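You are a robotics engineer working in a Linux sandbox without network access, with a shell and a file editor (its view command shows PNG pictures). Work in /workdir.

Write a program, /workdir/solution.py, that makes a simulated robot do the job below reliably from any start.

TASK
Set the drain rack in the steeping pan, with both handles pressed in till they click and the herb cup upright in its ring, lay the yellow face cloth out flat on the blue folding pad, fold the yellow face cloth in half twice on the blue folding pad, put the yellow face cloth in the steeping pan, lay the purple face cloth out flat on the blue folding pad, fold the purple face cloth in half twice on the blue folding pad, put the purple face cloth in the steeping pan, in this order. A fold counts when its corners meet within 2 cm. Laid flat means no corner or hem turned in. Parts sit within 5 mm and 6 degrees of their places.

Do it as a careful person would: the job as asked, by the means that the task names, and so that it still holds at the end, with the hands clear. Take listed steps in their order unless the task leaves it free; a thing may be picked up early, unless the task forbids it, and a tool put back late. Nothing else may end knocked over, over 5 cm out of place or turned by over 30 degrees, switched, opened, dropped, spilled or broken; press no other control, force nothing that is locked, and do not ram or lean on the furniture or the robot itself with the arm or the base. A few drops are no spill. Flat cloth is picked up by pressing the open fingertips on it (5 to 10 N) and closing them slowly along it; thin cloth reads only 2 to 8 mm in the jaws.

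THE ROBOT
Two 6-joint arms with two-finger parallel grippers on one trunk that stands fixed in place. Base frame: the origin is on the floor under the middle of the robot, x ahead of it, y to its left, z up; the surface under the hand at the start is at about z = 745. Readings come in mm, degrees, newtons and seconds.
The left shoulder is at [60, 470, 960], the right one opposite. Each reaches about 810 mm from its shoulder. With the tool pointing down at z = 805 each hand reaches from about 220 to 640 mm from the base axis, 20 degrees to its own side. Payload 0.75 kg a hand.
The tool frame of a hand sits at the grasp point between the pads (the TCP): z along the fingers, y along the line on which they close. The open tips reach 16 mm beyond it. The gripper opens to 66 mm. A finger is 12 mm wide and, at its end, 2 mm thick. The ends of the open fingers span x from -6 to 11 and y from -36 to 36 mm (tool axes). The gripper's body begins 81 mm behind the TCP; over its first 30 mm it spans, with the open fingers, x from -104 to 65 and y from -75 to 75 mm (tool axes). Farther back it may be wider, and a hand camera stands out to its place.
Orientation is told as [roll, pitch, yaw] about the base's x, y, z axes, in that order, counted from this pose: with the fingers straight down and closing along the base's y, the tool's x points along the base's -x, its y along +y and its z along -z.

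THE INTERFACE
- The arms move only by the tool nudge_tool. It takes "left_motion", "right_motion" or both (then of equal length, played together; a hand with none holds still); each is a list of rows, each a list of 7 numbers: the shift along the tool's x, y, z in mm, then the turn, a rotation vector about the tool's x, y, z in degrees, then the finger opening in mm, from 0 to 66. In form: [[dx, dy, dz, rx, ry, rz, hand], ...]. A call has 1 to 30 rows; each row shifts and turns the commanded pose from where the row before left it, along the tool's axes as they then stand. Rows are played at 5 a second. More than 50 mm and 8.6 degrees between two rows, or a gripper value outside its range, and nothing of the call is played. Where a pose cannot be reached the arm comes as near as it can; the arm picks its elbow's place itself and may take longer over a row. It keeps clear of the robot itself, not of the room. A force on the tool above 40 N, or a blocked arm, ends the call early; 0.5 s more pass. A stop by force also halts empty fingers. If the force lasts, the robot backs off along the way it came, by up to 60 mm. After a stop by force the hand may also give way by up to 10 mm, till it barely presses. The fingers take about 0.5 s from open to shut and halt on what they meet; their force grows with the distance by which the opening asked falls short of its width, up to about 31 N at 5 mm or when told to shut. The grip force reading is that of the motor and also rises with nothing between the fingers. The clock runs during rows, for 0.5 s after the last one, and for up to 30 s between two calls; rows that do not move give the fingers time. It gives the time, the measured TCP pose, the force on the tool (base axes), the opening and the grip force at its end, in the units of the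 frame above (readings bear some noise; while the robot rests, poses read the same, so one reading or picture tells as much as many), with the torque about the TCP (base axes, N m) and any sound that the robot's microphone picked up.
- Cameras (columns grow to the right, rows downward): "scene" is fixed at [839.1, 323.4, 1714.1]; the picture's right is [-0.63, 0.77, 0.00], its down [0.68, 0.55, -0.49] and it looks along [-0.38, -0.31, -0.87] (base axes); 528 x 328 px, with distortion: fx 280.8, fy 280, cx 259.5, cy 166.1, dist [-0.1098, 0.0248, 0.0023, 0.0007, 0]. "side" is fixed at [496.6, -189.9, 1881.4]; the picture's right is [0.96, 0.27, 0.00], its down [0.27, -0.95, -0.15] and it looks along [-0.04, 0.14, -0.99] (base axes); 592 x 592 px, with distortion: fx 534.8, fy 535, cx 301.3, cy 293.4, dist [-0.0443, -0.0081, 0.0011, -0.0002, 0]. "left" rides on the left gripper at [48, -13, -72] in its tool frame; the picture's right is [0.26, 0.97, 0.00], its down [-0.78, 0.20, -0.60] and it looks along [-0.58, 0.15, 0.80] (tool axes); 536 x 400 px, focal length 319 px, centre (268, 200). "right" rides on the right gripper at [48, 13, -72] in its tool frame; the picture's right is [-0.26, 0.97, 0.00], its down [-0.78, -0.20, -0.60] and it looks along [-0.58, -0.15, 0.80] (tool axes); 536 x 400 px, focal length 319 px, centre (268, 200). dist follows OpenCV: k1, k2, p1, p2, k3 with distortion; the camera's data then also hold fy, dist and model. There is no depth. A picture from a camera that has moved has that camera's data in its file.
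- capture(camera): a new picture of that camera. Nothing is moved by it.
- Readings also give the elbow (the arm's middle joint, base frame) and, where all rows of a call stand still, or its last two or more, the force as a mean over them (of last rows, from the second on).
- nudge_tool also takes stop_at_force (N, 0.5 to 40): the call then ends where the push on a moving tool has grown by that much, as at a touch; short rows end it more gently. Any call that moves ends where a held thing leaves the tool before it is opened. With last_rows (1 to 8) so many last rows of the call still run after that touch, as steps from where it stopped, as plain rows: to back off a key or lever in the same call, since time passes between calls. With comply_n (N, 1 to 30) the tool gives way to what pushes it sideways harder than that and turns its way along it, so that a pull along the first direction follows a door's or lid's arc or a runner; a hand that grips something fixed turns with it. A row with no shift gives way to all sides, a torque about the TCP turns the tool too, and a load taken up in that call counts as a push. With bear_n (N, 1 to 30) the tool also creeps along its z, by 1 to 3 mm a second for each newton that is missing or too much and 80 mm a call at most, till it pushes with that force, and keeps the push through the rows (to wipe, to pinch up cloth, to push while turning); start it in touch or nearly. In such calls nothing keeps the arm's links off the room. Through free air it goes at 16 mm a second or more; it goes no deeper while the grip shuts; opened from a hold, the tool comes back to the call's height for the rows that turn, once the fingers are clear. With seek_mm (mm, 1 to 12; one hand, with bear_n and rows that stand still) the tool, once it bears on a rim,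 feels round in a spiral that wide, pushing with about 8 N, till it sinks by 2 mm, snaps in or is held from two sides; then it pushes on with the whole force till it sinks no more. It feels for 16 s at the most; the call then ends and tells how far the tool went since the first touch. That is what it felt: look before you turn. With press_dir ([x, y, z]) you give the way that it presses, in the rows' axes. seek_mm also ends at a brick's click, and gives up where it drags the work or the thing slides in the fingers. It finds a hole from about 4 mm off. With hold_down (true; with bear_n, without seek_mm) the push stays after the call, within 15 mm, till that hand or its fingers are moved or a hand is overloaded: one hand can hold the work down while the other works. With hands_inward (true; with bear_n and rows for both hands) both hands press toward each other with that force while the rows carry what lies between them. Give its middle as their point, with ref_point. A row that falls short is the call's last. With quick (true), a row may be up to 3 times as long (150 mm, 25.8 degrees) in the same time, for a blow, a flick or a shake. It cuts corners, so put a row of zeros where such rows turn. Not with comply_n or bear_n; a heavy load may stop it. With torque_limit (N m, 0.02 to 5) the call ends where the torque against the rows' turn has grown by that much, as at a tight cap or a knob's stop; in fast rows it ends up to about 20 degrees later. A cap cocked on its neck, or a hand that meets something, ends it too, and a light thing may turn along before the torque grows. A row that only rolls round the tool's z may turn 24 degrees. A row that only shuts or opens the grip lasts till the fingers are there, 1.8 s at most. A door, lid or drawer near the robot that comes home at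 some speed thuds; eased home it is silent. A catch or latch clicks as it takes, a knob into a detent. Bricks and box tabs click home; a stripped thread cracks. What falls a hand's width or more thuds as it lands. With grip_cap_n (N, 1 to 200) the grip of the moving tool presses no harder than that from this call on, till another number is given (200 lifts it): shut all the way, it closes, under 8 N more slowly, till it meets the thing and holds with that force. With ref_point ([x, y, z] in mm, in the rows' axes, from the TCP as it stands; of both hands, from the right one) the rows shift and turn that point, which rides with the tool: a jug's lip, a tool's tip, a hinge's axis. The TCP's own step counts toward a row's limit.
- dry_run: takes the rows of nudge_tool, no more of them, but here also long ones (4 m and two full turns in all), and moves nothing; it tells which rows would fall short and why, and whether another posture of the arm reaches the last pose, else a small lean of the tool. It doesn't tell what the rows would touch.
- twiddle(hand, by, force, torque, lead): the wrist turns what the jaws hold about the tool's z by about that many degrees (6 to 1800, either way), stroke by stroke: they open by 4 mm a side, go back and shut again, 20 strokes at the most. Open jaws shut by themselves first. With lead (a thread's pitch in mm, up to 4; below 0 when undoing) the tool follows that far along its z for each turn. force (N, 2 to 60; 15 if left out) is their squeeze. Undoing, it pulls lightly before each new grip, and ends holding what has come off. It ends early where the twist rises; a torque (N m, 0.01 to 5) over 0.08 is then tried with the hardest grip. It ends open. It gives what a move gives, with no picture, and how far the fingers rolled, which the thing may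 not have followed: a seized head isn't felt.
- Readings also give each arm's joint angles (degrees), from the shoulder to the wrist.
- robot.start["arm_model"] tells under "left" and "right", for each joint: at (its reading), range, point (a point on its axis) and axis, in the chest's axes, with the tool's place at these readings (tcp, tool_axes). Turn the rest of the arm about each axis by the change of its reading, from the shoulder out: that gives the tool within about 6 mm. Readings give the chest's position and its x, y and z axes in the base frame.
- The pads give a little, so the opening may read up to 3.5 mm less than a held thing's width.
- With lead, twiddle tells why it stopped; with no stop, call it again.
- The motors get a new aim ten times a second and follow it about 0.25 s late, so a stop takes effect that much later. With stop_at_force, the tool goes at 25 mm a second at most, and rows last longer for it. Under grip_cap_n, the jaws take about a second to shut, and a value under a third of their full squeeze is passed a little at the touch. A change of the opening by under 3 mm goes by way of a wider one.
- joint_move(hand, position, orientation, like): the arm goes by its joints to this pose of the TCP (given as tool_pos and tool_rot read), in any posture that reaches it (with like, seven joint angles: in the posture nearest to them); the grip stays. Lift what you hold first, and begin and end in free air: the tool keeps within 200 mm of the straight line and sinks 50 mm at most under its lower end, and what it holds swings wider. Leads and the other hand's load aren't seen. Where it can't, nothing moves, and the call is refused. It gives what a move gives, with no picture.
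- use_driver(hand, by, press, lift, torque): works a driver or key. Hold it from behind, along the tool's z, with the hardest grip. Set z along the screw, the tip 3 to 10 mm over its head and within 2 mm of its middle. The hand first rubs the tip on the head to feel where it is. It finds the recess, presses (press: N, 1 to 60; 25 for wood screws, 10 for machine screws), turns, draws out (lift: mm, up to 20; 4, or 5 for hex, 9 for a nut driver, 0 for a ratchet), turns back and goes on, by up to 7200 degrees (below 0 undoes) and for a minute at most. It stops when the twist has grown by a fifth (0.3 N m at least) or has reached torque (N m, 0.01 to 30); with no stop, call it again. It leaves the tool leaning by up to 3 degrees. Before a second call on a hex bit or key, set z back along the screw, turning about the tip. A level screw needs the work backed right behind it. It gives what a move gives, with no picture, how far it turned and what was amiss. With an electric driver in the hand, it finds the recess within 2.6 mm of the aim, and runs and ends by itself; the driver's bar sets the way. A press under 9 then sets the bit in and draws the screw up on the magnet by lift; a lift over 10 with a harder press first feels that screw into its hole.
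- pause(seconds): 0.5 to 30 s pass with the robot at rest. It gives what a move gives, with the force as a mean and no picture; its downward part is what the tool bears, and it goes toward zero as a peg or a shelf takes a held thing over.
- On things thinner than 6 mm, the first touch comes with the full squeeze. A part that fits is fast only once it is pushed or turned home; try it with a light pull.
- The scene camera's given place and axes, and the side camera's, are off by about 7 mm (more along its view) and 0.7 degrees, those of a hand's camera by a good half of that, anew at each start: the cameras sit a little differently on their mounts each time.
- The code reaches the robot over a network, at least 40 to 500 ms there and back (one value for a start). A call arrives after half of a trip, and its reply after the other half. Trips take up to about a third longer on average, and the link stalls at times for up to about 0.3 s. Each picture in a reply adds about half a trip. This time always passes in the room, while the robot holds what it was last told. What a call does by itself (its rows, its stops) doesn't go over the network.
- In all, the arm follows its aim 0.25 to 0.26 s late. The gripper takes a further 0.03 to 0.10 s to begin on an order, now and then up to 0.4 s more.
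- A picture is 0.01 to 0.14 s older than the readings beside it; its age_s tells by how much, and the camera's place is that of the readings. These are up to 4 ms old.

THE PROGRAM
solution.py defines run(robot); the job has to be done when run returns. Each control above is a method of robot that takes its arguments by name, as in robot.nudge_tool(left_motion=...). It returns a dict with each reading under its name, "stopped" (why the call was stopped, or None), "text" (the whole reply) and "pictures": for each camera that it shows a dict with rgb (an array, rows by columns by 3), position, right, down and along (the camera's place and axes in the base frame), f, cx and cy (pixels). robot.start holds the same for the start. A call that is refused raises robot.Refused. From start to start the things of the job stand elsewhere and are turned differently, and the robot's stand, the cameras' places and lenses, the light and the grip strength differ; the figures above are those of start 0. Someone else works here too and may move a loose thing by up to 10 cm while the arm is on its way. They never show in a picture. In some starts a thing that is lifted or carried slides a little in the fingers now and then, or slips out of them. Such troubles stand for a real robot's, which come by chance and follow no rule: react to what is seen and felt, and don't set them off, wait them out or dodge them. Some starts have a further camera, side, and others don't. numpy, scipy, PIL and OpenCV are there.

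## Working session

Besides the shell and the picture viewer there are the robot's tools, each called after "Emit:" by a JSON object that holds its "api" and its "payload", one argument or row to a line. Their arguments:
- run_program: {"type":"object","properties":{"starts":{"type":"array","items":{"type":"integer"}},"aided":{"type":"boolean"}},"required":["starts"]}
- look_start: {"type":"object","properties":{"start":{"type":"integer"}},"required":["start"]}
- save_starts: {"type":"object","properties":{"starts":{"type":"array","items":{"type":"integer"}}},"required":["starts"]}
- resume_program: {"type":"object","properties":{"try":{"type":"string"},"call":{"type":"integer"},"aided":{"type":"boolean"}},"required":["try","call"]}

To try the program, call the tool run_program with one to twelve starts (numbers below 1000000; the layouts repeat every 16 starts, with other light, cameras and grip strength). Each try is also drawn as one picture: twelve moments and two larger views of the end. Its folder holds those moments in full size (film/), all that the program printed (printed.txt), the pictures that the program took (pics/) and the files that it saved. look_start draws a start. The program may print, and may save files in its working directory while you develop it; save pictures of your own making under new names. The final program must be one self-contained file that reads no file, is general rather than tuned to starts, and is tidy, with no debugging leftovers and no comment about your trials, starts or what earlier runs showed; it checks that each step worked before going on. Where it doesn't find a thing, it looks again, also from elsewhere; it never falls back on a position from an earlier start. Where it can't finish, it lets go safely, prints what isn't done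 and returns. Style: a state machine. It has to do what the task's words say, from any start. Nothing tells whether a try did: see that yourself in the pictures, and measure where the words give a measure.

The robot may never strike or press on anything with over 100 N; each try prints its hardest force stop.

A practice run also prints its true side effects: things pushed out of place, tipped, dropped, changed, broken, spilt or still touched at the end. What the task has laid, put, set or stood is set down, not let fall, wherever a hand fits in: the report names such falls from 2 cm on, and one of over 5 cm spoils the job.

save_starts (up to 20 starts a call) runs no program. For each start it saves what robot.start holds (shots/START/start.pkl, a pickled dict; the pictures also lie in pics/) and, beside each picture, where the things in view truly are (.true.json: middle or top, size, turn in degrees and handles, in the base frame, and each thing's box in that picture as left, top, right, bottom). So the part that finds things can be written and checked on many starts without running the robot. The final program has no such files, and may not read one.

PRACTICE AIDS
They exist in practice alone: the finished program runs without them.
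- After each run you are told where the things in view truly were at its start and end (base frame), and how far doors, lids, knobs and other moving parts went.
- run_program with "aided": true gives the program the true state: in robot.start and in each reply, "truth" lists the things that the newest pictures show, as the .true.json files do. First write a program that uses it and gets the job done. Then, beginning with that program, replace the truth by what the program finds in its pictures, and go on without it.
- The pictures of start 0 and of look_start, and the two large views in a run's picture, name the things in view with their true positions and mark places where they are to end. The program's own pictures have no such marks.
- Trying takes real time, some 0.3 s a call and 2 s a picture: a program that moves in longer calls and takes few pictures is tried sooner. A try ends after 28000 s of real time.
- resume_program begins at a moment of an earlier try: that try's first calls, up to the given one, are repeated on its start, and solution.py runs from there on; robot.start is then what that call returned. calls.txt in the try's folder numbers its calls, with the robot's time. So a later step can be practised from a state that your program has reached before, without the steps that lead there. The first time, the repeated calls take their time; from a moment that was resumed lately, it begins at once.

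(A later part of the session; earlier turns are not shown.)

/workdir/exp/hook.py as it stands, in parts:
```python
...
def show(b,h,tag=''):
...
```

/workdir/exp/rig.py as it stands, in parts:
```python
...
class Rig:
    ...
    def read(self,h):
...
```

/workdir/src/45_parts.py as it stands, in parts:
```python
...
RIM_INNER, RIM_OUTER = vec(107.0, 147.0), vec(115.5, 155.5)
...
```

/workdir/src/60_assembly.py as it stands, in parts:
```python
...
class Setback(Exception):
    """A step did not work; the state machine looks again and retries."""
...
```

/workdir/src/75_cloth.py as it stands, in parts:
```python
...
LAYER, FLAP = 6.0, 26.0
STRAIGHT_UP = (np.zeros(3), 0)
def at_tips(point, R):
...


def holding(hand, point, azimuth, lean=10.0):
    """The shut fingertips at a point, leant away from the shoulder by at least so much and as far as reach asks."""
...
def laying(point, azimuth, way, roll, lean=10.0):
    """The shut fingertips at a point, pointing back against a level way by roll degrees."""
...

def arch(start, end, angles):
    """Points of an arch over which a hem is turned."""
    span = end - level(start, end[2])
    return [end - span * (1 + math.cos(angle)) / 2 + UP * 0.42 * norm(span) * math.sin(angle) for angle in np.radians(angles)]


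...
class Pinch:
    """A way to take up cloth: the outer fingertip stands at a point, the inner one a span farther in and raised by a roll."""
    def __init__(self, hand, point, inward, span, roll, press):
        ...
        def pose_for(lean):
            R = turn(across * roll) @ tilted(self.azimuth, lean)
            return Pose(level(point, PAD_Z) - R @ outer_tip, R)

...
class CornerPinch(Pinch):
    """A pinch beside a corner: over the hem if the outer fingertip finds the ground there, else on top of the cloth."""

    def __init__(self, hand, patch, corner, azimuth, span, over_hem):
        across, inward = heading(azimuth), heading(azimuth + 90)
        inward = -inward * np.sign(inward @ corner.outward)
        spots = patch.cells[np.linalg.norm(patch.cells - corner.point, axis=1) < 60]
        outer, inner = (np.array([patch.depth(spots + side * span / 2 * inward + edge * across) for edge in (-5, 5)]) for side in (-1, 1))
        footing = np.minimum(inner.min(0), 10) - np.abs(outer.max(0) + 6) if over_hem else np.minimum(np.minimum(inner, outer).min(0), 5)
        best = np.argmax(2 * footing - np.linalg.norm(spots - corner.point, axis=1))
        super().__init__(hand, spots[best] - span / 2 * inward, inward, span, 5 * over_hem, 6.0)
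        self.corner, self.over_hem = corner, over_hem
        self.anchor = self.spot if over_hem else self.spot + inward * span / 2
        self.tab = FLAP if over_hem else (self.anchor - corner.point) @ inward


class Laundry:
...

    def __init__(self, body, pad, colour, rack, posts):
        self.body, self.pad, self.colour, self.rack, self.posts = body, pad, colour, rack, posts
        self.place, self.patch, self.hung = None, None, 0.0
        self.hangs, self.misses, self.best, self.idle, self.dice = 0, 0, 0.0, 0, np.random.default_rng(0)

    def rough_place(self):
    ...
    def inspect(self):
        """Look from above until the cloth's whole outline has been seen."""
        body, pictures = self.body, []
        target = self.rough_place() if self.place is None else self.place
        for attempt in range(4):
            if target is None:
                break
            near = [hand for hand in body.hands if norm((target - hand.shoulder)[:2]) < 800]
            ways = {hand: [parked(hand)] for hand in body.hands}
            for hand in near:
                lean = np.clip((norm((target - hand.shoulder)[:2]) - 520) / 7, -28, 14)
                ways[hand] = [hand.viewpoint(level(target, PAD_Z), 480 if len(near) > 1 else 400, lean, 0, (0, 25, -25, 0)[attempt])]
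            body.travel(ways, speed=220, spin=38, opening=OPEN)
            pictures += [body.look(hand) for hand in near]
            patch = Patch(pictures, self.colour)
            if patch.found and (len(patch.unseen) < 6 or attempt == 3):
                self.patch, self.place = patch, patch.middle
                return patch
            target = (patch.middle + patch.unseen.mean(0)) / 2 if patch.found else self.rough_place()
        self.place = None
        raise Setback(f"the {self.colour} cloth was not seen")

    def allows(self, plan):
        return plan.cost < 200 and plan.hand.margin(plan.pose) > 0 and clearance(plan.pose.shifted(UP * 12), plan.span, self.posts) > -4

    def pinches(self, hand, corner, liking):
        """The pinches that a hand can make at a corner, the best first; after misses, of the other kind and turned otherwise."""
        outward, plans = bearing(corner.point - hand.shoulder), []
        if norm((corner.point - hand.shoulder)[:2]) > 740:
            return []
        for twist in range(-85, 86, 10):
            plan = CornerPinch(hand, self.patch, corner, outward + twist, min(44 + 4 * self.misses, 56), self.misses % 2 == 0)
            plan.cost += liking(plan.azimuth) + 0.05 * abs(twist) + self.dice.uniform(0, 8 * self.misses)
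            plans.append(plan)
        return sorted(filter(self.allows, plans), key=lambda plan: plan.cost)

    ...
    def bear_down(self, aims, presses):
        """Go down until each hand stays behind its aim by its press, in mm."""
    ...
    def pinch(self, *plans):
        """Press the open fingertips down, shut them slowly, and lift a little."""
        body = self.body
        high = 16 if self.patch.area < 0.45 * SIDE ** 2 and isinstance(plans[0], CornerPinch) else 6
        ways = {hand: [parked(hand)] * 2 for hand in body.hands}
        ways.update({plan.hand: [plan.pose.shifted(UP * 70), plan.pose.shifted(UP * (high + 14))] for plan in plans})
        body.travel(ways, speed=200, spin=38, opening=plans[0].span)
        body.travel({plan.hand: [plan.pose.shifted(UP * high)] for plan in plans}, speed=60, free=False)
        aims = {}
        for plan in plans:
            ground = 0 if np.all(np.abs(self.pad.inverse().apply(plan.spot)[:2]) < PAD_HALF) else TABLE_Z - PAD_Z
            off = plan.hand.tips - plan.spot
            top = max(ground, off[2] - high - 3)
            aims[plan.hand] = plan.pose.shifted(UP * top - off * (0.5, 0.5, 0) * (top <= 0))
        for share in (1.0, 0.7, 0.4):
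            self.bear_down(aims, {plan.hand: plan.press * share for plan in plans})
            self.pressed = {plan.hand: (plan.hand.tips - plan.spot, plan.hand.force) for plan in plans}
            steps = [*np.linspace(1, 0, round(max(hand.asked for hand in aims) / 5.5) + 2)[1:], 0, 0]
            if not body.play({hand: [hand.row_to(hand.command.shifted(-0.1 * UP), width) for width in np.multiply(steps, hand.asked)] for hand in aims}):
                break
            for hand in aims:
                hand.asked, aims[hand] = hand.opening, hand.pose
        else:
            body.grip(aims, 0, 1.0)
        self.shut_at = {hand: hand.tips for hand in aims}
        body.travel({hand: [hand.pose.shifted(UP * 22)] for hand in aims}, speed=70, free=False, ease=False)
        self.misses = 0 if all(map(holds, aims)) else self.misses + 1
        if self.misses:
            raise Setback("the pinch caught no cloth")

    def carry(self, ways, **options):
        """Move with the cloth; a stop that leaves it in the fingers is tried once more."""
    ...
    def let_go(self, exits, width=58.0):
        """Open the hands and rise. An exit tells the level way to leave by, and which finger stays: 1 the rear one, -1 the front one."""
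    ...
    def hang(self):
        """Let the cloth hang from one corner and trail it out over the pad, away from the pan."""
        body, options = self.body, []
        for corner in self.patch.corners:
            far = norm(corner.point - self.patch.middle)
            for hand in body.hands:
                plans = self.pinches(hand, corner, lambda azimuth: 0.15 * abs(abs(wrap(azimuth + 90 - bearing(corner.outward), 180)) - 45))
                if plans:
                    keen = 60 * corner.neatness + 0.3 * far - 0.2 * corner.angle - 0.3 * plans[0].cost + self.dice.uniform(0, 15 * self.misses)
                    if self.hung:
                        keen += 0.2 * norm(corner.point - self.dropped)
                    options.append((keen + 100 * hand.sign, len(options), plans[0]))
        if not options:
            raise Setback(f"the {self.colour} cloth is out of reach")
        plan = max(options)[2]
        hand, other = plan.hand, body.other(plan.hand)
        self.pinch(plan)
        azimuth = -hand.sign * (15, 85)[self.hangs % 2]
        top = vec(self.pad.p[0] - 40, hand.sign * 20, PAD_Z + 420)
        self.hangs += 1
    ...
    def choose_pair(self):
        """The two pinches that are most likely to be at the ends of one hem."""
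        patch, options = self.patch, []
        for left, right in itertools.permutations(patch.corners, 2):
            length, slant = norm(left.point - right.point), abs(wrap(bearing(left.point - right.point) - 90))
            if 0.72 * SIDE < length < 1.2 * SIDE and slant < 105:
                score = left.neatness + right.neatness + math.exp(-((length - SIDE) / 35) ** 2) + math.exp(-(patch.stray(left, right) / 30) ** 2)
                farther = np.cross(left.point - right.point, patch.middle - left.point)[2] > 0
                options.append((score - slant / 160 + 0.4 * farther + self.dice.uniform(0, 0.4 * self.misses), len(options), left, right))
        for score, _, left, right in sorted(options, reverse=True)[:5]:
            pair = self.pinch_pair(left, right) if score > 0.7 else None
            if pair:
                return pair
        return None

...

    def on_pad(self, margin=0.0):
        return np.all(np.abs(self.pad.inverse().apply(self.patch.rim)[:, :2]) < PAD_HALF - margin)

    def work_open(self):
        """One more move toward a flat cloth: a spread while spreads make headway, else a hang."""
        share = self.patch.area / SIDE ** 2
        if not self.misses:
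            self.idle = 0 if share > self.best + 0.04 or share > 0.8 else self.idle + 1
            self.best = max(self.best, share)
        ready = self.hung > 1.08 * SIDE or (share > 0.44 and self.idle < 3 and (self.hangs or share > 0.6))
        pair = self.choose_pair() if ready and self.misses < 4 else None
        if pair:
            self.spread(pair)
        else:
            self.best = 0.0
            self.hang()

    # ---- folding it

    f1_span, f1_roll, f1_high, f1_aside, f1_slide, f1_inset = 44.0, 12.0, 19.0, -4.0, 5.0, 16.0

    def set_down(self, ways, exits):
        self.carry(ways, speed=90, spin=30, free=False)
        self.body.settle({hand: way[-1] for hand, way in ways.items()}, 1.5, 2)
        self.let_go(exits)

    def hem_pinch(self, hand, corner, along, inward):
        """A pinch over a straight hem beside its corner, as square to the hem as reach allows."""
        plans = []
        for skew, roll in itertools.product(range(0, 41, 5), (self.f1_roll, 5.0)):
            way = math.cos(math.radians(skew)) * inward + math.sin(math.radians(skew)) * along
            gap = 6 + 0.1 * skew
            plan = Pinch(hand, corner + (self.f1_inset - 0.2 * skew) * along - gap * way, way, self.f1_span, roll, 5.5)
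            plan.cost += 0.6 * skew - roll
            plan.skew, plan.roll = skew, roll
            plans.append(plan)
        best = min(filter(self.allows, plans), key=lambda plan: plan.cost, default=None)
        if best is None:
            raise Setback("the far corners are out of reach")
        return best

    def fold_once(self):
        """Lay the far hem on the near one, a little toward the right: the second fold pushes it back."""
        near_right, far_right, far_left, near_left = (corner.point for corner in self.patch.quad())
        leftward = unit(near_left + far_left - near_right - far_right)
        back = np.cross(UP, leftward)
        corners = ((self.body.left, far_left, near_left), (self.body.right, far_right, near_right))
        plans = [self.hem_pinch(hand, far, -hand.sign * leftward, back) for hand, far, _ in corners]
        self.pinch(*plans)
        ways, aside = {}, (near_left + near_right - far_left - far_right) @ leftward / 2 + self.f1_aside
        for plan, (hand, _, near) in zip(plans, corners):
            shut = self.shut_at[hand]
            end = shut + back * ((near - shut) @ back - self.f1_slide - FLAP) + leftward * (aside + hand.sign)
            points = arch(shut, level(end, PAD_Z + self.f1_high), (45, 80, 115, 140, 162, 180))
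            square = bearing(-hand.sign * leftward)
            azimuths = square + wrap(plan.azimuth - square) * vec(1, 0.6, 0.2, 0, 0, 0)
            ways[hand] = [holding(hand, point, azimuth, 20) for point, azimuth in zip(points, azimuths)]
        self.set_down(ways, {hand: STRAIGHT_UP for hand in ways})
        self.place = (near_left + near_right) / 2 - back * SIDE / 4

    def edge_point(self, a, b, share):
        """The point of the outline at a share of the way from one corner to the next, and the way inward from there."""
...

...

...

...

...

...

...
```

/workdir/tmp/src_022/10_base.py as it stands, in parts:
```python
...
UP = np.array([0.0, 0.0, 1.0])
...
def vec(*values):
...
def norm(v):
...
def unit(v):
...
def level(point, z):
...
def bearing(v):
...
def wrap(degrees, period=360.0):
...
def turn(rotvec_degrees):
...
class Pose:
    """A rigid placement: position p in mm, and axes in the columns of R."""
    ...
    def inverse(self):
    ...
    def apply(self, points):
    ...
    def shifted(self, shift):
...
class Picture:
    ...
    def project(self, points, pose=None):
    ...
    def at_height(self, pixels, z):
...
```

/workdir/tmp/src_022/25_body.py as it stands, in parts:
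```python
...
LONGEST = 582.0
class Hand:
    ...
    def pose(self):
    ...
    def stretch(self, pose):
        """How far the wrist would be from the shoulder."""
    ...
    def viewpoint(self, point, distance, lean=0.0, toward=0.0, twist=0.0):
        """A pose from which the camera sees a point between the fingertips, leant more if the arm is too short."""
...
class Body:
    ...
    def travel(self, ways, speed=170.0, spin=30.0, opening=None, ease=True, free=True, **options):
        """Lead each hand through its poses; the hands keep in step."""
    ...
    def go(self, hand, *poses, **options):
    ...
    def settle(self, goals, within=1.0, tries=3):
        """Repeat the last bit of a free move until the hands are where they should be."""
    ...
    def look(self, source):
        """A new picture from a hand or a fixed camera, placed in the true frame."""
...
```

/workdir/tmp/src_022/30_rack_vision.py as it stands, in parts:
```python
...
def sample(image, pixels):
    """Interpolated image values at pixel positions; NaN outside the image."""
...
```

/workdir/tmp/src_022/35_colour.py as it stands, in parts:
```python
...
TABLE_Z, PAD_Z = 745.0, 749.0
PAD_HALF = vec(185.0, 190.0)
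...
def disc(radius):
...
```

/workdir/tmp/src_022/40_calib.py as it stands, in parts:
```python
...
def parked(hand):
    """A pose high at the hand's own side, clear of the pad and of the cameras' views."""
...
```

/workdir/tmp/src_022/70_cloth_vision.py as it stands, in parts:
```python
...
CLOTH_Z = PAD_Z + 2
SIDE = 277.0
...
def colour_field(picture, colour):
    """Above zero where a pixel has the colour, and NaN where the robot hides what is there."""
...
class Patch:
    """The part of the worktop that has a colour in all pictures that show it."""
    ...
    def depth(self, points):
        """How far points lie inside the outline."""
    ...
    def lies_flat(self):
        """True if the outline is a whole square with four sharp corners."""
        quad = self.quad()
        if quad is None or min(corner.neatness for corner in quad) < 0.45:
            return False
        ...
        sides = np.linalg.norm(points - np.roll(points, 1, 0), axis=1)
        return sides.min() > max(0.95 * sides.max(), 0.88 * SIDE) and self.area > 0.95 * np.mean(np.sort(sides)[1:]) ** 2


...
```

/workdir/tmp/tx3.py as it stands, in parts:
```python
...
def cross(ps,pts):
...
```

```bash
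cd /workdir; cp -r src tmp/src_024; cat > src/72_weave.py <<'E'


# ---------------------------------------------------------------- finding a corner again by the cloth's pattern

SWATCH, SEARCH = 30, 40


def pattern(picture, cloth, middle, axes, half):
    """The cloth's mottle on a level grid of millimetres; zero where the picture shows something else."""
    steps = np.arange(-half, half + 1.0)
    pixels = picture.project(middle + np.dstack(np.meshgrid(steps, steps)) @ axes)
    shown = cv2.erode((sample(cloth, pixels) > 0.3).astype(np.uint8), disc(4)).astype(np.float32)
    bright = np.log(np.nan_to_num(sample(picture.rgb, pixels)).sum(-1) + 8).astype(np.float32)
    fine, coarse = (cv2.GaussianBlur(bright * shown, (0, 0), blur) / (cv2.GaussianBlur(shown, (0, 0), blur) + 1e-4)
                    for blur in (1.0, 4.0))
    mottle = (fine - coarse) * shown
    return np.tanh(mottle / (3 * np.abs(mottle).sum() / (shown.sum() + 1) + 1e-4)).astype(np.float32)


class Swatch:
    """The pattern beside one corner of a flat cloth. It shows on both faces; axes run along the corner's two hems."""

    INSET = vec(SWATCH + 4, SWATCH + 4)

    def __init__(self, pictures, colour, corner, axes):
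        self.colour, middle = colour, corner + self.INSET @ axes
        self.patterns = [pattern(picture, colour_field(picture, colour), middle, axes, SWATCH + 10)[10:-10, 10:-10]
                         for picture in pictures]

    def find(self, pictures, guess, axes):
        """Where the corner lies now, near a guess and at its height; None if the pattern does not show there."""
        matches, middle = [], guess + self.INSET @ axes
        for picture in pictures:
            cloth = colour_field(picture, self.colour)
            for angle in range(-12, 13, 3):
                turned = axes @ turn(UP * angle).T
                around = pattern(picture, cloth, middle, turned, SWATCH + SEARCH)
                for known in self.patterns:
                    _, score, _, at = cv2.minMaxLoc(cv2.matchTemplate(around, known, cv2.TM_CCORR_NORMED))
                    matches.append((score, middle + (vec(*at) - SEARCH - self.INSET) @ turned))
        self.score, corner = max(matches, key=lambda match: match[0])
        return corner if self.score > 0.31 else None
E
python3 - <<'E'
import re
p='/workdir/src/75_cloth.py'; s=open(p).read()
def rep(a,b,n=1):
    global s
    assert s.count(a)>=1,a
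    s=s.replace(a,b)
rep('''def arch(start, end, angles):
    """Points of an arch over which a hem is turned."""
    span = end - level(start, end[2])
    return [end - span * (1 + math.cos(angle)) / 2 + UP * 0.42 * norm(span) * math.sin(angle) for angle in np.radians(angles)]
''','''def turnover(start, end, rise):
    """Points over which a hem is turned; they end in a shallow glide, which keeps the upper layer taut."""
    span = end - level(start, end[2])
    return [end - span * (1 - share) + UP * rise * height
            for share, height in ((0.08, 0.6), (0.25, 1), (0.45, 1), (0.68, 0.5), (0.85, 0.17), (1, 0))]
''')
rep("Pose(level(point, PAD_Z) - R @ outer_tip, R)","Pose(point - R @ outer_tip, R)")
rep('''    """A pinch beside a corner: over the hem if the outer fingertip finds the ground there, else on top of the cloth."""

    def __init__(self, hand, patch, corner, azimuth, span, over_hem):
''','''    """A pinch beside a corner, with the outer fingertip so far inside the outline; below zero it stands beyond the hem."""

    def __init__(self, hand, patch, corner, azimuth, span, inside, z):
        over_hem = inside < 0
''')
rep("np.linalg.norm(patch.cells - corner.point, axis=1) < 60]","np.linalg.norm(patch.cells - corner.point, axis=1) < 66 + inside]")
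rep('''        footing = np.minimum(inner.min(0), 10) - np.abs(outer.max(0) + 6) if over_hem else np.minimum(np.minimum(inner, outer).min(0), 5)
''','''        if over_hem:
            footing = np.minimum(inner.min(0), 10) - np.abs(outer.max(0) - inside)
        else:
            footing = np.minimum(np.minimum(inner, outer).min(0), inside)
''')
rep("super().__init__(hand, spots[best] - span / 2 * inward,","super().__init__(hand, level(spots[best], z) - span / 2 * inward,")
rep('''    def __init__(self, body, pad, colour, rack, posts):
        self.body, self.pad, self.colour, self.rack, self.posts = body, pad, colour, rack, posts
        self.place, self.patch, self.hung = None, None, 0.0
        self.hangs, self.misses, self.best, self.idle, self.dice = 0, 0, 0.0, 0, np.random.default_rng(0)
''','''    def __init__(self, body, pad, colour, shelf, posts):
        self.body, self.pad, self.colour, self.shelf, self.posts = body, pad, colour, shelf, posts
        self.place, self.patch, self.pictures, self.hung, self.layered = None, None, {}, 0.0, False
        self.hangs, self.misses, self.best, self.idle, self.dice = 0, 0, 0.0, 0, np.random.default_rng(0)

    def ground(self, point):
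        """The height of what the cloth lies on."""
        if np.all(np.abs(self.shelf.inverse().apply(point)[:2]) < RIM_INNER):
            return self.shelf.p[2]
        return PAD_Z if np.all(np.abs(self.pad.inverse().apply(point)[:2]) < PAD_HALF) else TABLE_Z
''')
rep('''            pictures += [body.look(hand) for hand in near]
            patch = Patch(pictures, self.colour)
''','''            self.pictures = {hand: body.look(hand) for hand in near}
            pictures += self.pictures.values()
            patch = Patch(pictures, self.colour)
            if attempt == 0 and self.patch is not None:
                self.check_fingers(patch)
''')
rep('''    def allows(self, plan):''','''    def check_fingers(self, patch):
        """If the cloth has stayed on a fingertip, get it off."""
        scene = self.body.look("scene")
        for hand, own in self.pictures.items():
            cells = hand.tips + np.mgrid[-60:61:10, -60:61:10, -130:-19:10].reshape(3, -1).T[None]
            seen = np.minimum(*(sample(colour_field(picture, self.colour), picture.project(cells)) for picture in (own, scene))) > 0
            if (seen & (patch.depth(scene.at_height(scene.project(cells), CLOTH_Z)) < -40)).sum() > 25:
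                self.pull_free(hand)
                raise Setback(f"the {self.colour} cloth stayed on a fingertip")

    def pull_free(self, hand):
        """Trail the cloth over the pad, hold it down with the other hand, and draw this one away."""
        body, other, azimuth = self.body, self.body.other(hand), -hand.sign * 90
        start, pin, end = (vec(410, hand.sign * y, PAD_Z + z) for y, z in ((-110, 270), (-45, 10), (140, 20)))
        body.travel({hand: [holding(hand, vec(380, hand.sign * 100, PAD_Z + 370), azimuth, 35)], other: [parked(other)]})
        body.go(hand, holding(hand, start, azimuth, 35), holding(hand, end, azimuth, 30), speed=130)
        pressing = holding(other, pin, -azimuth, 25)
        body.go(other, pressing.shifted(UP * 70), pressing, speed=120, opening=30, free=False)
        self.bear_down({other: pressing}, {other: 9})
        body.go(hand, hand.pose.shifted(vec(0, hand.sign * 150, 90)), speed=70, free=False)
        body.go(other, other.pose.shifted(UP * 90), speed=120)
        self.place, self.hung = pin, 0.0

    def allows(self, plan):''')
rep('''        for twist in range(-85, 86, 10):
            plan = CornerPinch(hand, self.patch, corner, outward + twist, min(44 + 4 * self.misses, 56), self.misses % 2 == 0)
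''','''        span, inside = min(44 + 4 * self.misses, 56), 18 if self.layered else (-6, 5)[self.misses % 2]
        for twist in range(-85, 86, 10):
            plan = CornerPinch(hand, self.patch, corner, outward + twist, span, inside, max(self.ground(corner.point), PAD_Z))
''')
rep('''            ground = 0 if np.all(np.abs(self.pad.inverse().apply(plan.spot)[:2]) < PAD_HALF) else TABLE_Z - PAD_Z
            off = plan.hand.tips - plan.spot
            top = max(ground, off[2] - high - 3)
''','''            off = plan.hand.tips - plan.spot
            top = max(min(self.ground(plan.spot) - PAD_Z, 0), off[2] - high - 3)
''')
rep('''            raise Setback("the pinch caught no cloth")
''','''            raise Setback("the pinch caught no cloth")
        self.layered = False
''')
rep('''                    if self.hung:
                        keen += 0.2 * norm(corner.point - self.dropped)
''','''                    if self.layered:
                        keen -= corner.point[0] + corner.point[1]
                    elif self.hung:
                        keen += 0.2 * norm(corner.point - self.dropped)
''')
rep('''                options.append((score - slant / 160 + 0.4 * farther + self.dice.uniform(0, 0.4 * self.misses), len(options), left, right))
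''','''                score += 0.4 * (farther != self.layered) + slant / (120 if self.idle == 2 and patch.area > 0.8 * SIDE ** 2 else -160)
                options.append((score + self.dice.uniform(0, 0.4 * self.misses), len(options), left, right))
''')
rep('''            self.idle = 0 if share > self.best + 0.04 or share > 0.8 else self.idle + 1
''','''            self.idle = 0 if share > self.best + (0.04 if share < 0.8 else 0.01) else self.idle + 1
''')
rep("(share > 0.44 and self.idle < 3 and (self.hangs or share > 0.6))","(share > 0.44 and self.idle < 3 + 2 * (share > 0.8) and (self.hangs or share > 0.6))")
rep('''    def on_pad(self, margin=0.0):
        return np.all(np.abs(self.pad.inverse().apply(self.patch.rim)[:, :2]) < PAD_HALF - margin)
''','''    def on_pad(self):
        return np.all(np.abs(self.pad.inverse().apply(self.patch.rim)[:, :2]) < PAD_HALF + 3)

    def laid_out(self):
        """True if the cloth lies flat on the pad, and square enough to the robot for folding."""
        if not (self.patch.lies_flat() and self.on_pad()):
            return False
        _, far_right, far_left, _ = self.patch.quad()
        return abs(wrap(bearing(far_left.point - far_right.point) - 90)) < 12

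    def start_over(self):
        """Have the folds undone, by taking up the uppermost layer alone."""
        self.layered, self.best, self.idle = True, 0.0, 0
''')
i=s.index("    # ---- folding it")
s=s[:i]+'''    # ---- folding it

    f1_span, f1_roll, f1_high, f1_aside, f1_slide, f1_inset, f1_rise = 44.0, 12.0, 19.0, -10.0, 3.0, 16.0, 55.0

    def set_down(self, ways, exits):
        self.carry(ways, speed=90, spin=30, free=False)
        self.body.settle({hand: way[-1] for hand, way in ways.items()}, 1.5, 2)
        self.let_go(exits)

    def hem_pinch(self, hand, corner, along, inward):
        """A pinch over a straight hem beside its corner, as square to the hem as reach allows."""
        plans = []
        for skew, roll in itertools.product(range(0, 41, 5), (self.f1_roll, 5.0)):
            way = math.cos(math.radians(skew)) * inward + math.sin(math.radians(skew)) * along
            gap = 6 + 0.1 * skew
            plan = Pinch(hand, level(corner, PAD_Z) + (self.f1_inset - 0.2 * skew) * along - gap * way, way, self.f1_span, roll, 5.5)
            plan.cost += 0.6 * skew - 2 * roll
            plan.skew, plan.roll = skew, roll
            plans.append(plan)
        best = min(filter(self.allows, plans), key=lambda plan: plan.cost, default=None)
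        if best is None:
            raise Setback("the far corners are out of reach")
        return best

    def fold_once(self):
        """Lay the far hem on the near one, a little toward the right: the second fold takes that up again."""
        body = self.body
        near_right, far_right, far_left, near_left = flat = [corner.point for corner in self.patch.quad()]
        leftward = unit(near_left + far_left - near_right - far_right)
        back = np.cross(UP, leftward)
        corners = ((body.left, far_left, near_left), (body.right, far_right, near_right))
        plans = [self.hem_pinch(hand, far, -hand.sign * leftward, back) for hand, far, _ in corners]
        body.travel({hand: [hand.viewpoint(far + 30 * (back - hand.sign * leftward), 270, 10)] for hand, far, _ in corners}, speed=220, spin=38)
        pictures = [*self.pictures.values(), *map(body.look, body.hands)]
        self.swatches = {k: Swatch(pictures, self.colour, flat[k], np.array([unit(flat[j] - flat[k]) for j in (k ^ 1, 3 - k)])) for k in (1, 2, 3)}
        self.corners, self.axes = [point - back * self.f1_slide for point in flat], np.array([-back, leftward])
        self.pinch(*plans)
        ways, aside = {}, (near_left + near_right - far_left - far_right) @ leftward / 2 + self.f1_aside
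        for plan, (hand, _, near) in zip(plans, corners):
            shut = self.shut_at[hand]
            end = shut + back * ((near - shut) @ back - self.f1_slide - FLAP) + leftward * (aside + hand.sign)
            points = turnover(shut, level(end, PAD_Z + self.f1_high), self.f1_rise)
            square = bearing(-hand.sign * leftward)
            azimuths = square + wrap(plan.azimuth - square) * vec(1, 0.6, 0.2, 0, 0, 0)
            ways[hand] = [holding(hand, point, azimuth, 20) for point, azimuth in zip(points, azimuths)]
        self.set_down(ways, {hand: STRAIGHT_UP for hand in ways})
        self.place = (near_left + near_right) / 2 - back * SIDE / 4

    def first_gaps(self):
        """How far the two upper corners lie off the lower ones, away from the robot and leftward; None if they do not show."""
        for upper, lower, side in ((1, 0, 1), (2, 3, -1)):
            guess = level(self.corners[lower], CLOTH_Z + LAYER + 2)
            self.corners[upper] = self.swatches[upper].find(self.pictures.values(), guess, self.axes * [[1], [side]])
            if self.corners[upper] is None:
                return None
        self.gaps = np.array([self.axes @ (self.corners[upper] - self.corners[lower]) for upper, lower in ((1, 0), (2, 3))])
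        return self.gaps

    def edge_point(self, a, b, share):
        """The point of the outline at a share of the way from one corner to the next, and the way inward from there."""
        along = unit(b.point - a.point)
        inward, point = np.cross(UP, along), a.point + share * (b.point - a.point)
        offsets = self.patch.rim - point
        beside = (np.abs(offsets @ along) < 8) & (np.abs(offsets @ inward) < 40)
        return level(point + inward * (offsets[beside] @ inward).min(initial=20), PAD_Z), inward

    f2_span, f2_roll, f2_gap, f2_press, f2_share, f2_high, f2_flap, f2_rise = 54.0, 30.0, 4.0, 5.0, 0.45, 30.0, 22.0, 55.0

    def fold_twice(self):
        """Draw the strip to where the left hand reaches all of it, and lay its left end on the right one."""
        body, hand, quad = self.body, self.body.left, self.patch.quad()
        point, inward = self.edge_point(quad[2], quad[3], 1 - self.f2_share)
        plan = Pinch(hand, point - self.f2_gap * inward, inward, self.f2_span, self.f2_roll, self.f2_press)
        self.pinch(plan)
        shut, (away, leftward) = self.shut_at[hand], self.axes
        beside = (shut - self.corners[3]) @ away
        draw = leftward * np.clip(-85 - self.corners[1][1], 0, 130)
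        self.carry({hand: [at_tips(shut + draw + UP * 24, plan.pose.R)]}, speed=70, free=False)
        body.go(body.right, body.right.viewpoint(self.corners[1] + draw + (25, 25, 0), 300, -5), speed=220, spin=38)
        fixed = self.swatches[1].find([body.look(body.right)], self.corners[1] + draw, self.axes)
        body.go(body.right, parked(body.right), speed=220, spin=38)
        self.corners[1] = fixed = self.corners[1] + draw if fixed is None else fixed
        end = level(fixed + away * (beside - self.gaps[:, 0].mean()) + leftward * (10 + self.f2_flap), PAD_Z + self.f2_high)
        poses = []
        for point in turnover(shut + draw, end, self.f2_rise):
            options = [laying(point, bearing(away), -leftward, -roll, 20) for roll in range(10, 57, 2)]
            poses.append(next((pose for pose in options if hand.stretch(pose) < LONGEST - 12), options[-1]))
        self.set_down({hand: poses}, {hand: (-leftward, 1)})
        self.place = fixed + (away + leftward) * SIDE / 4

    def second_gap(self):
        """The greatest distance between two of the four corners; the inner layer stands out by what the outer one needs more."""
        top = self.swatches[3].find(self.pictures.values(), level(self.corners[1], CLOTH_Z + 3 * LAYER), self.axes)
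        if top is None:
            return math.inf
        (right, shift), (left, _) = self.gaps + (0, 2)
        fixed, top = self.axes @ self.corners[1], self.axes @ top
        self.stack = corners = [fixed - (right, shift), fixed, top + (left, -math.pi * LAYER - shift), top]
        return max(norm(a - b) for a, b in itertools.combinations(corners, 2))

    # ---- putting it in the pan

    st_span, st_roll, st_gap, st_press, st_share, st_high, st_lay, st_carry = 66.0, 24.0, 6.0, 3.5, 0.4, 20.0, 24.0, 24.0

    def stow(self):
        """Take the folded cloth by its open end and lay it on the rack."""
        hand, quad = self.body.right, self.patch.quad()
        point, inward = self.edge_point(quad[0], quad[1], self.st_share)
        plan = Pinch(hand, point - self.st_gap * inward, inward, self.st_span, self.st_roll, self.st_press)
        self.pinch(plan)
        middle = np.mean([corner.point for corner in quad], 0)
        swing = turn(UP * wrap(bearing(self.shelf.R[:, 0]) - plan.azimuth, 90))
        floor, way = self.shelf.p, swing @ inward
        last = floor + swing @ ((plan.spot - middle) * (1, 1, 0)) + way * 8 + UP * self.st_high
        drop, high = SIDE / 2 - 15, PAD_Z + SIDE / 2 + 110
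        first = level(last + way * 105, floor[2])
        hanging, lying = (turn(np.cross(inward, UP) * (roll - self.st_roll)) @ plan.pose.R for roll in (self.st_carry, self.st_lay))
        self.carry({hand: [at_tips(level(hand.tips + inward * 25, PAD_Z + drop), hanging), at_tips(level(hand.tips + inward * 35, high), hanging),
                           at_tips(level(first, high), swing @ hanging), at_tips(first + UP * (drop + 15), swing @ hanging)]}, speed=110)
        self.carry({hand: [at_tips(level(last + way * 45, floor[2] + 0.6 * drop), swing @ hanging), at_tips(last, swing @ lying)]}, speed=70, free=False)
        self.let_go({hand: STRAIGHT_UP}, 62)
        self.place = floor
'''
open(p,'w').write(s)
p='/workdir/src/70_cloth_vision.py'; s=open(p).read()
rep("min(corner.neatness for corner in quad) < 0.45","min(corner.neatness for corner in quad) < 0.3")
rep("return sides.min() > max(0.95 * sides.max(), 0.88 * SIDE) and self.area > 0.95 * np.mean(np.sort(sides)[1:]) ** 2","return sides.min() > max(0.915 * sides.max(), 0.92 * SIDE) and self.area > 0.955 * SIDE ** 2")
open(p,'w').write(s)
E
grep -n "RIM_INNER *=\|RIM_INNER,.*=\|def posts" -A1 src/*.py; grep -n "def sample" -A8 src/*.py; cat tmp/f2.py; sed -n 1,60p fake.py
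```

```text
src/45_parts.py:94:RIM_INNER, RIM_OUTER = vec(107.0, 147.0), vec(115.5, 155.5)
src/45_parts.py-95-
--
src/60_assembly.py:76:    def posts(self, *but):
src/60_assembly.py-77-        """Everything that stands up from the bench, except at the places given."""
src/30_rack_vision.py:13:def sample(image, pixels):
src/30_rack_vision.py-14-    """Interpolated image values at pixel positions; NaN outside the image."""
src/30_rack_vision.py-15-    pixels = np.asarray(pixels, np.float32)
src/30_rack_vision.py-16-    flat = pixels.reshape(-1, 2)
src/30_rack_vision.py-17-    count = len(flat)
src/30_rack_vision.py-18-    flat = np.resize(flat, (count // 1024 * 1024 + 1024, 2)).reshape(-1, 1024, 2)
src/30_rack_vision.py-19-    values = cv2.remap(np.asarray(image, np.float32), flat, None, cv2.INTER_LINEAR, borderValue=(np.nan,) * 4)
src/30_rack_vision.py-20-    return values.reshape((-1,) + image.shape[2:])[:count].reshape(pixels.shape[:-1] + image.shape[2:])
src/30_rack_vision.py-21-
from fake import *
exec(open('/workdir/exp/c7.py').read().split('def run')[0])
op=Laundry.pinch
def pp(self,*pl): self.desc+=' '.join(f"az{p.azimuth:.0f} ln{p.lean} sk{getattr(p,'skew','')} r{getattr(p,'roll','')}" for p in pl); op(self,*pl)
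Laundry.pinch=pp
ol=Laundry.let_go
def ll(self,ex,*a): self.desc+=' tilt'+str([int(np.degrees(np.arccos(-h.pose.R[2,2]))) for h in ex]); ol(self,ex,*a)
Laundry.let_go=ll
for pad in((495,5),(445,55),(445,-95)):
  for v in(0,3):
    f,b,W=setup(pad); px,py=pad; my=py+np.clip(15-py,0,25); nx=np.clip(300,px-169,px-155); W.__dict__.update(F1[v]); W.__dict__.update(F2[v]); W.__dict__.update(ST[v])
    def do(name,poly,fn):
        f.poly=poly; W.place=vec(*np.mean(poly,0),749); W.desc=''; n=f.n
        try: W.inspect(); t1=f.t; f.stat={}; t=time.time(); fn()
        except Setback as e: print('SETBACK',e)
        print(pad,v,name,f'{f.t-t1:.0f}s',W.desc,{k:(v[0],v[1]-n) for k,v in f.stat.items()})
    import time
    if v==0: do('square',rect(nx+137,my,275,275,5),W.work_open)
    do('fold1',rect(nx+137,my,275,275,0),W.fold_once)
    if v==0: do('fold2',rect(nx+69,my,137,275,0),W.fold_twice); f.stat={}; closeups(W,''); print(f.stat)
    do('stow',rect(nx+69,-15,137,140,0),lambda:W.stow(0))
from dv import *
import pickle
class Fake:
    """kinematic stand-in: perfect arms, a scripted flat polygon for the cloth"""
    class Refused(Exception): pass
    def __init__(s,pad,colour='yellow'):
        s.start=pickle.load(open('/workdir/shots/0/start.pkl','rb')); s.pad=vec(*pad,PAD_Z); s.colour=colour; s.poly=None; s.t=0; s.n=0
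        s.T={h:tool(s.start,h) for h in('left','right')}; s.o={h:66. for h in s.T}
        s.mount={h:s.T[h].inverse()@Picture(s.start['pictures'][h]).pose for h in s.T}; s.body=None; s.stat={}; s.posts=[]
    def reply(s):
        r={'stopped':None,'text':'','clock':s.t}
        for h,T in s.T.items():
            r[h+'_tool_pos']=T.p.tolist(); r[h+'_tool_rot']=Rotation.from_matrix(T.R@FINGERS_DOWN).as_euler('xyz',degrees=True).tolist(); r[h+'_opening']=max(s.o[h],3); r[h+'_ft_force']=[0,0,0]; r[h+'_finger_force']=0
        return r
    def note(s,k,v): 
        if v<s.stat.get(k,(1e9,))[0]: s.stat[k]=(round(v),s.n)
    def nudge_tool(s,**kw):
        s.n+=1; rows={h:kw[h+'_motion'] for h in s.T if h+'_motion' in kw}; n={len(r) for r in rows.values()}; assert len(n)==1 and max(n)<=30,n
        for i in range(max(n)):
            for h,r in rows.items():
                assert np.isfinite(r[i]).all() and 0<=r[i][6]<=66
                s.T[h]=s.T[h]@Pose(r[i][:3],turn(r[i][3:6])); s.o[h]=r[i][6]
            H={hand:s.T[hand.side] for hand in s.body.hands}
            for hand in H: hand.opening=s.o[hand.side]
            s.note('gap',s.body.gap(H))
            for hand,T in H.items():
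                s.note('margin',hand.margin(T)); s.note('clear',clearance(T.shifted(UP*24),s.o[hand.side],[(x,y,z+24,r) for x,y,z,r in s.posts]))
        s.t+=0.2*max(n)+0.8; return s.reply()
    def joint_move(s,hand,position,orientation,**k):
        s.T[hand]=Pose(position,Rotation.from_euler('xyz',orientation,degrees=True).as_matrix()@FINGERS_DOWN); return s.reply()
    def capture(s,camera):
        d=dict(s.start['pictures'][camera]); s.t+=0.4
        if camera in s.T:
            P=s.T[camera]@s.mount[camera]; d.update(position=P.p,right=P.R[:,0],down=P.R[:,1],along=P.R[:,2])
        p=Picture(d); im=np.full(p.rgb.shape,110,np.uint8)
        def fill(poly,c):
            poly=np.array(poly,float); poly=np.vstack([np.linspace(a,b,12) for a,b in zip(poly,np.roll(poly,-1,0))])
            cv2.fillPoly(im,[(np.clip(p.project(np.column_stack([poly,np.full(len(poly),751)])),-4000,4000)*8).astype(np.int32)],c,shift=3)
        fill([s.pad[:2]+PAD_HALF*k for k in((1,1),(1,-1),(-1,-1),(-1,1))],(50,90,120))
        if s.poly is not None: fill(s.poly,(170,135,15) if s.colour=='yellow' else (100,55,115))
        d['rgb']=im; return {'pictures':{camera:d},'text':''}
def setup(pad,colour='yellow'):
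    f=Fake(pad,colour); b=Body(f); f.body=b
    for h in b.hands: h.friction*=0.01; h.droop*=0; h.learn=lambda:None; b.reset(h,parked(h))
    rack=Pose(f.pad+vec(50,-335,0),turn(UP*90)); 
    posts=[(*rack.apply(s+SEATED_TOP),14) for s in SOCKETS]+[(*rack.apply(RING+UP*46),18)]+[(*p,5) for p in rack.apply(rectangle(RIM_INNER+4,RIM_Z-PAD_Z,8)[0])]
    f.posts=posts
    return f,b,Laundry(b,Pose(f.pad,np.eye(3)),colour,rack,posts)
def rect(x,y,w,h,a=0): return [(vec(x,y,0)+turn(UP*a)@vec(i*w/2,j*h/2,0))[:2] for i,j in((-1,-1),(1,-1),(1,1),(-1,1))]
```

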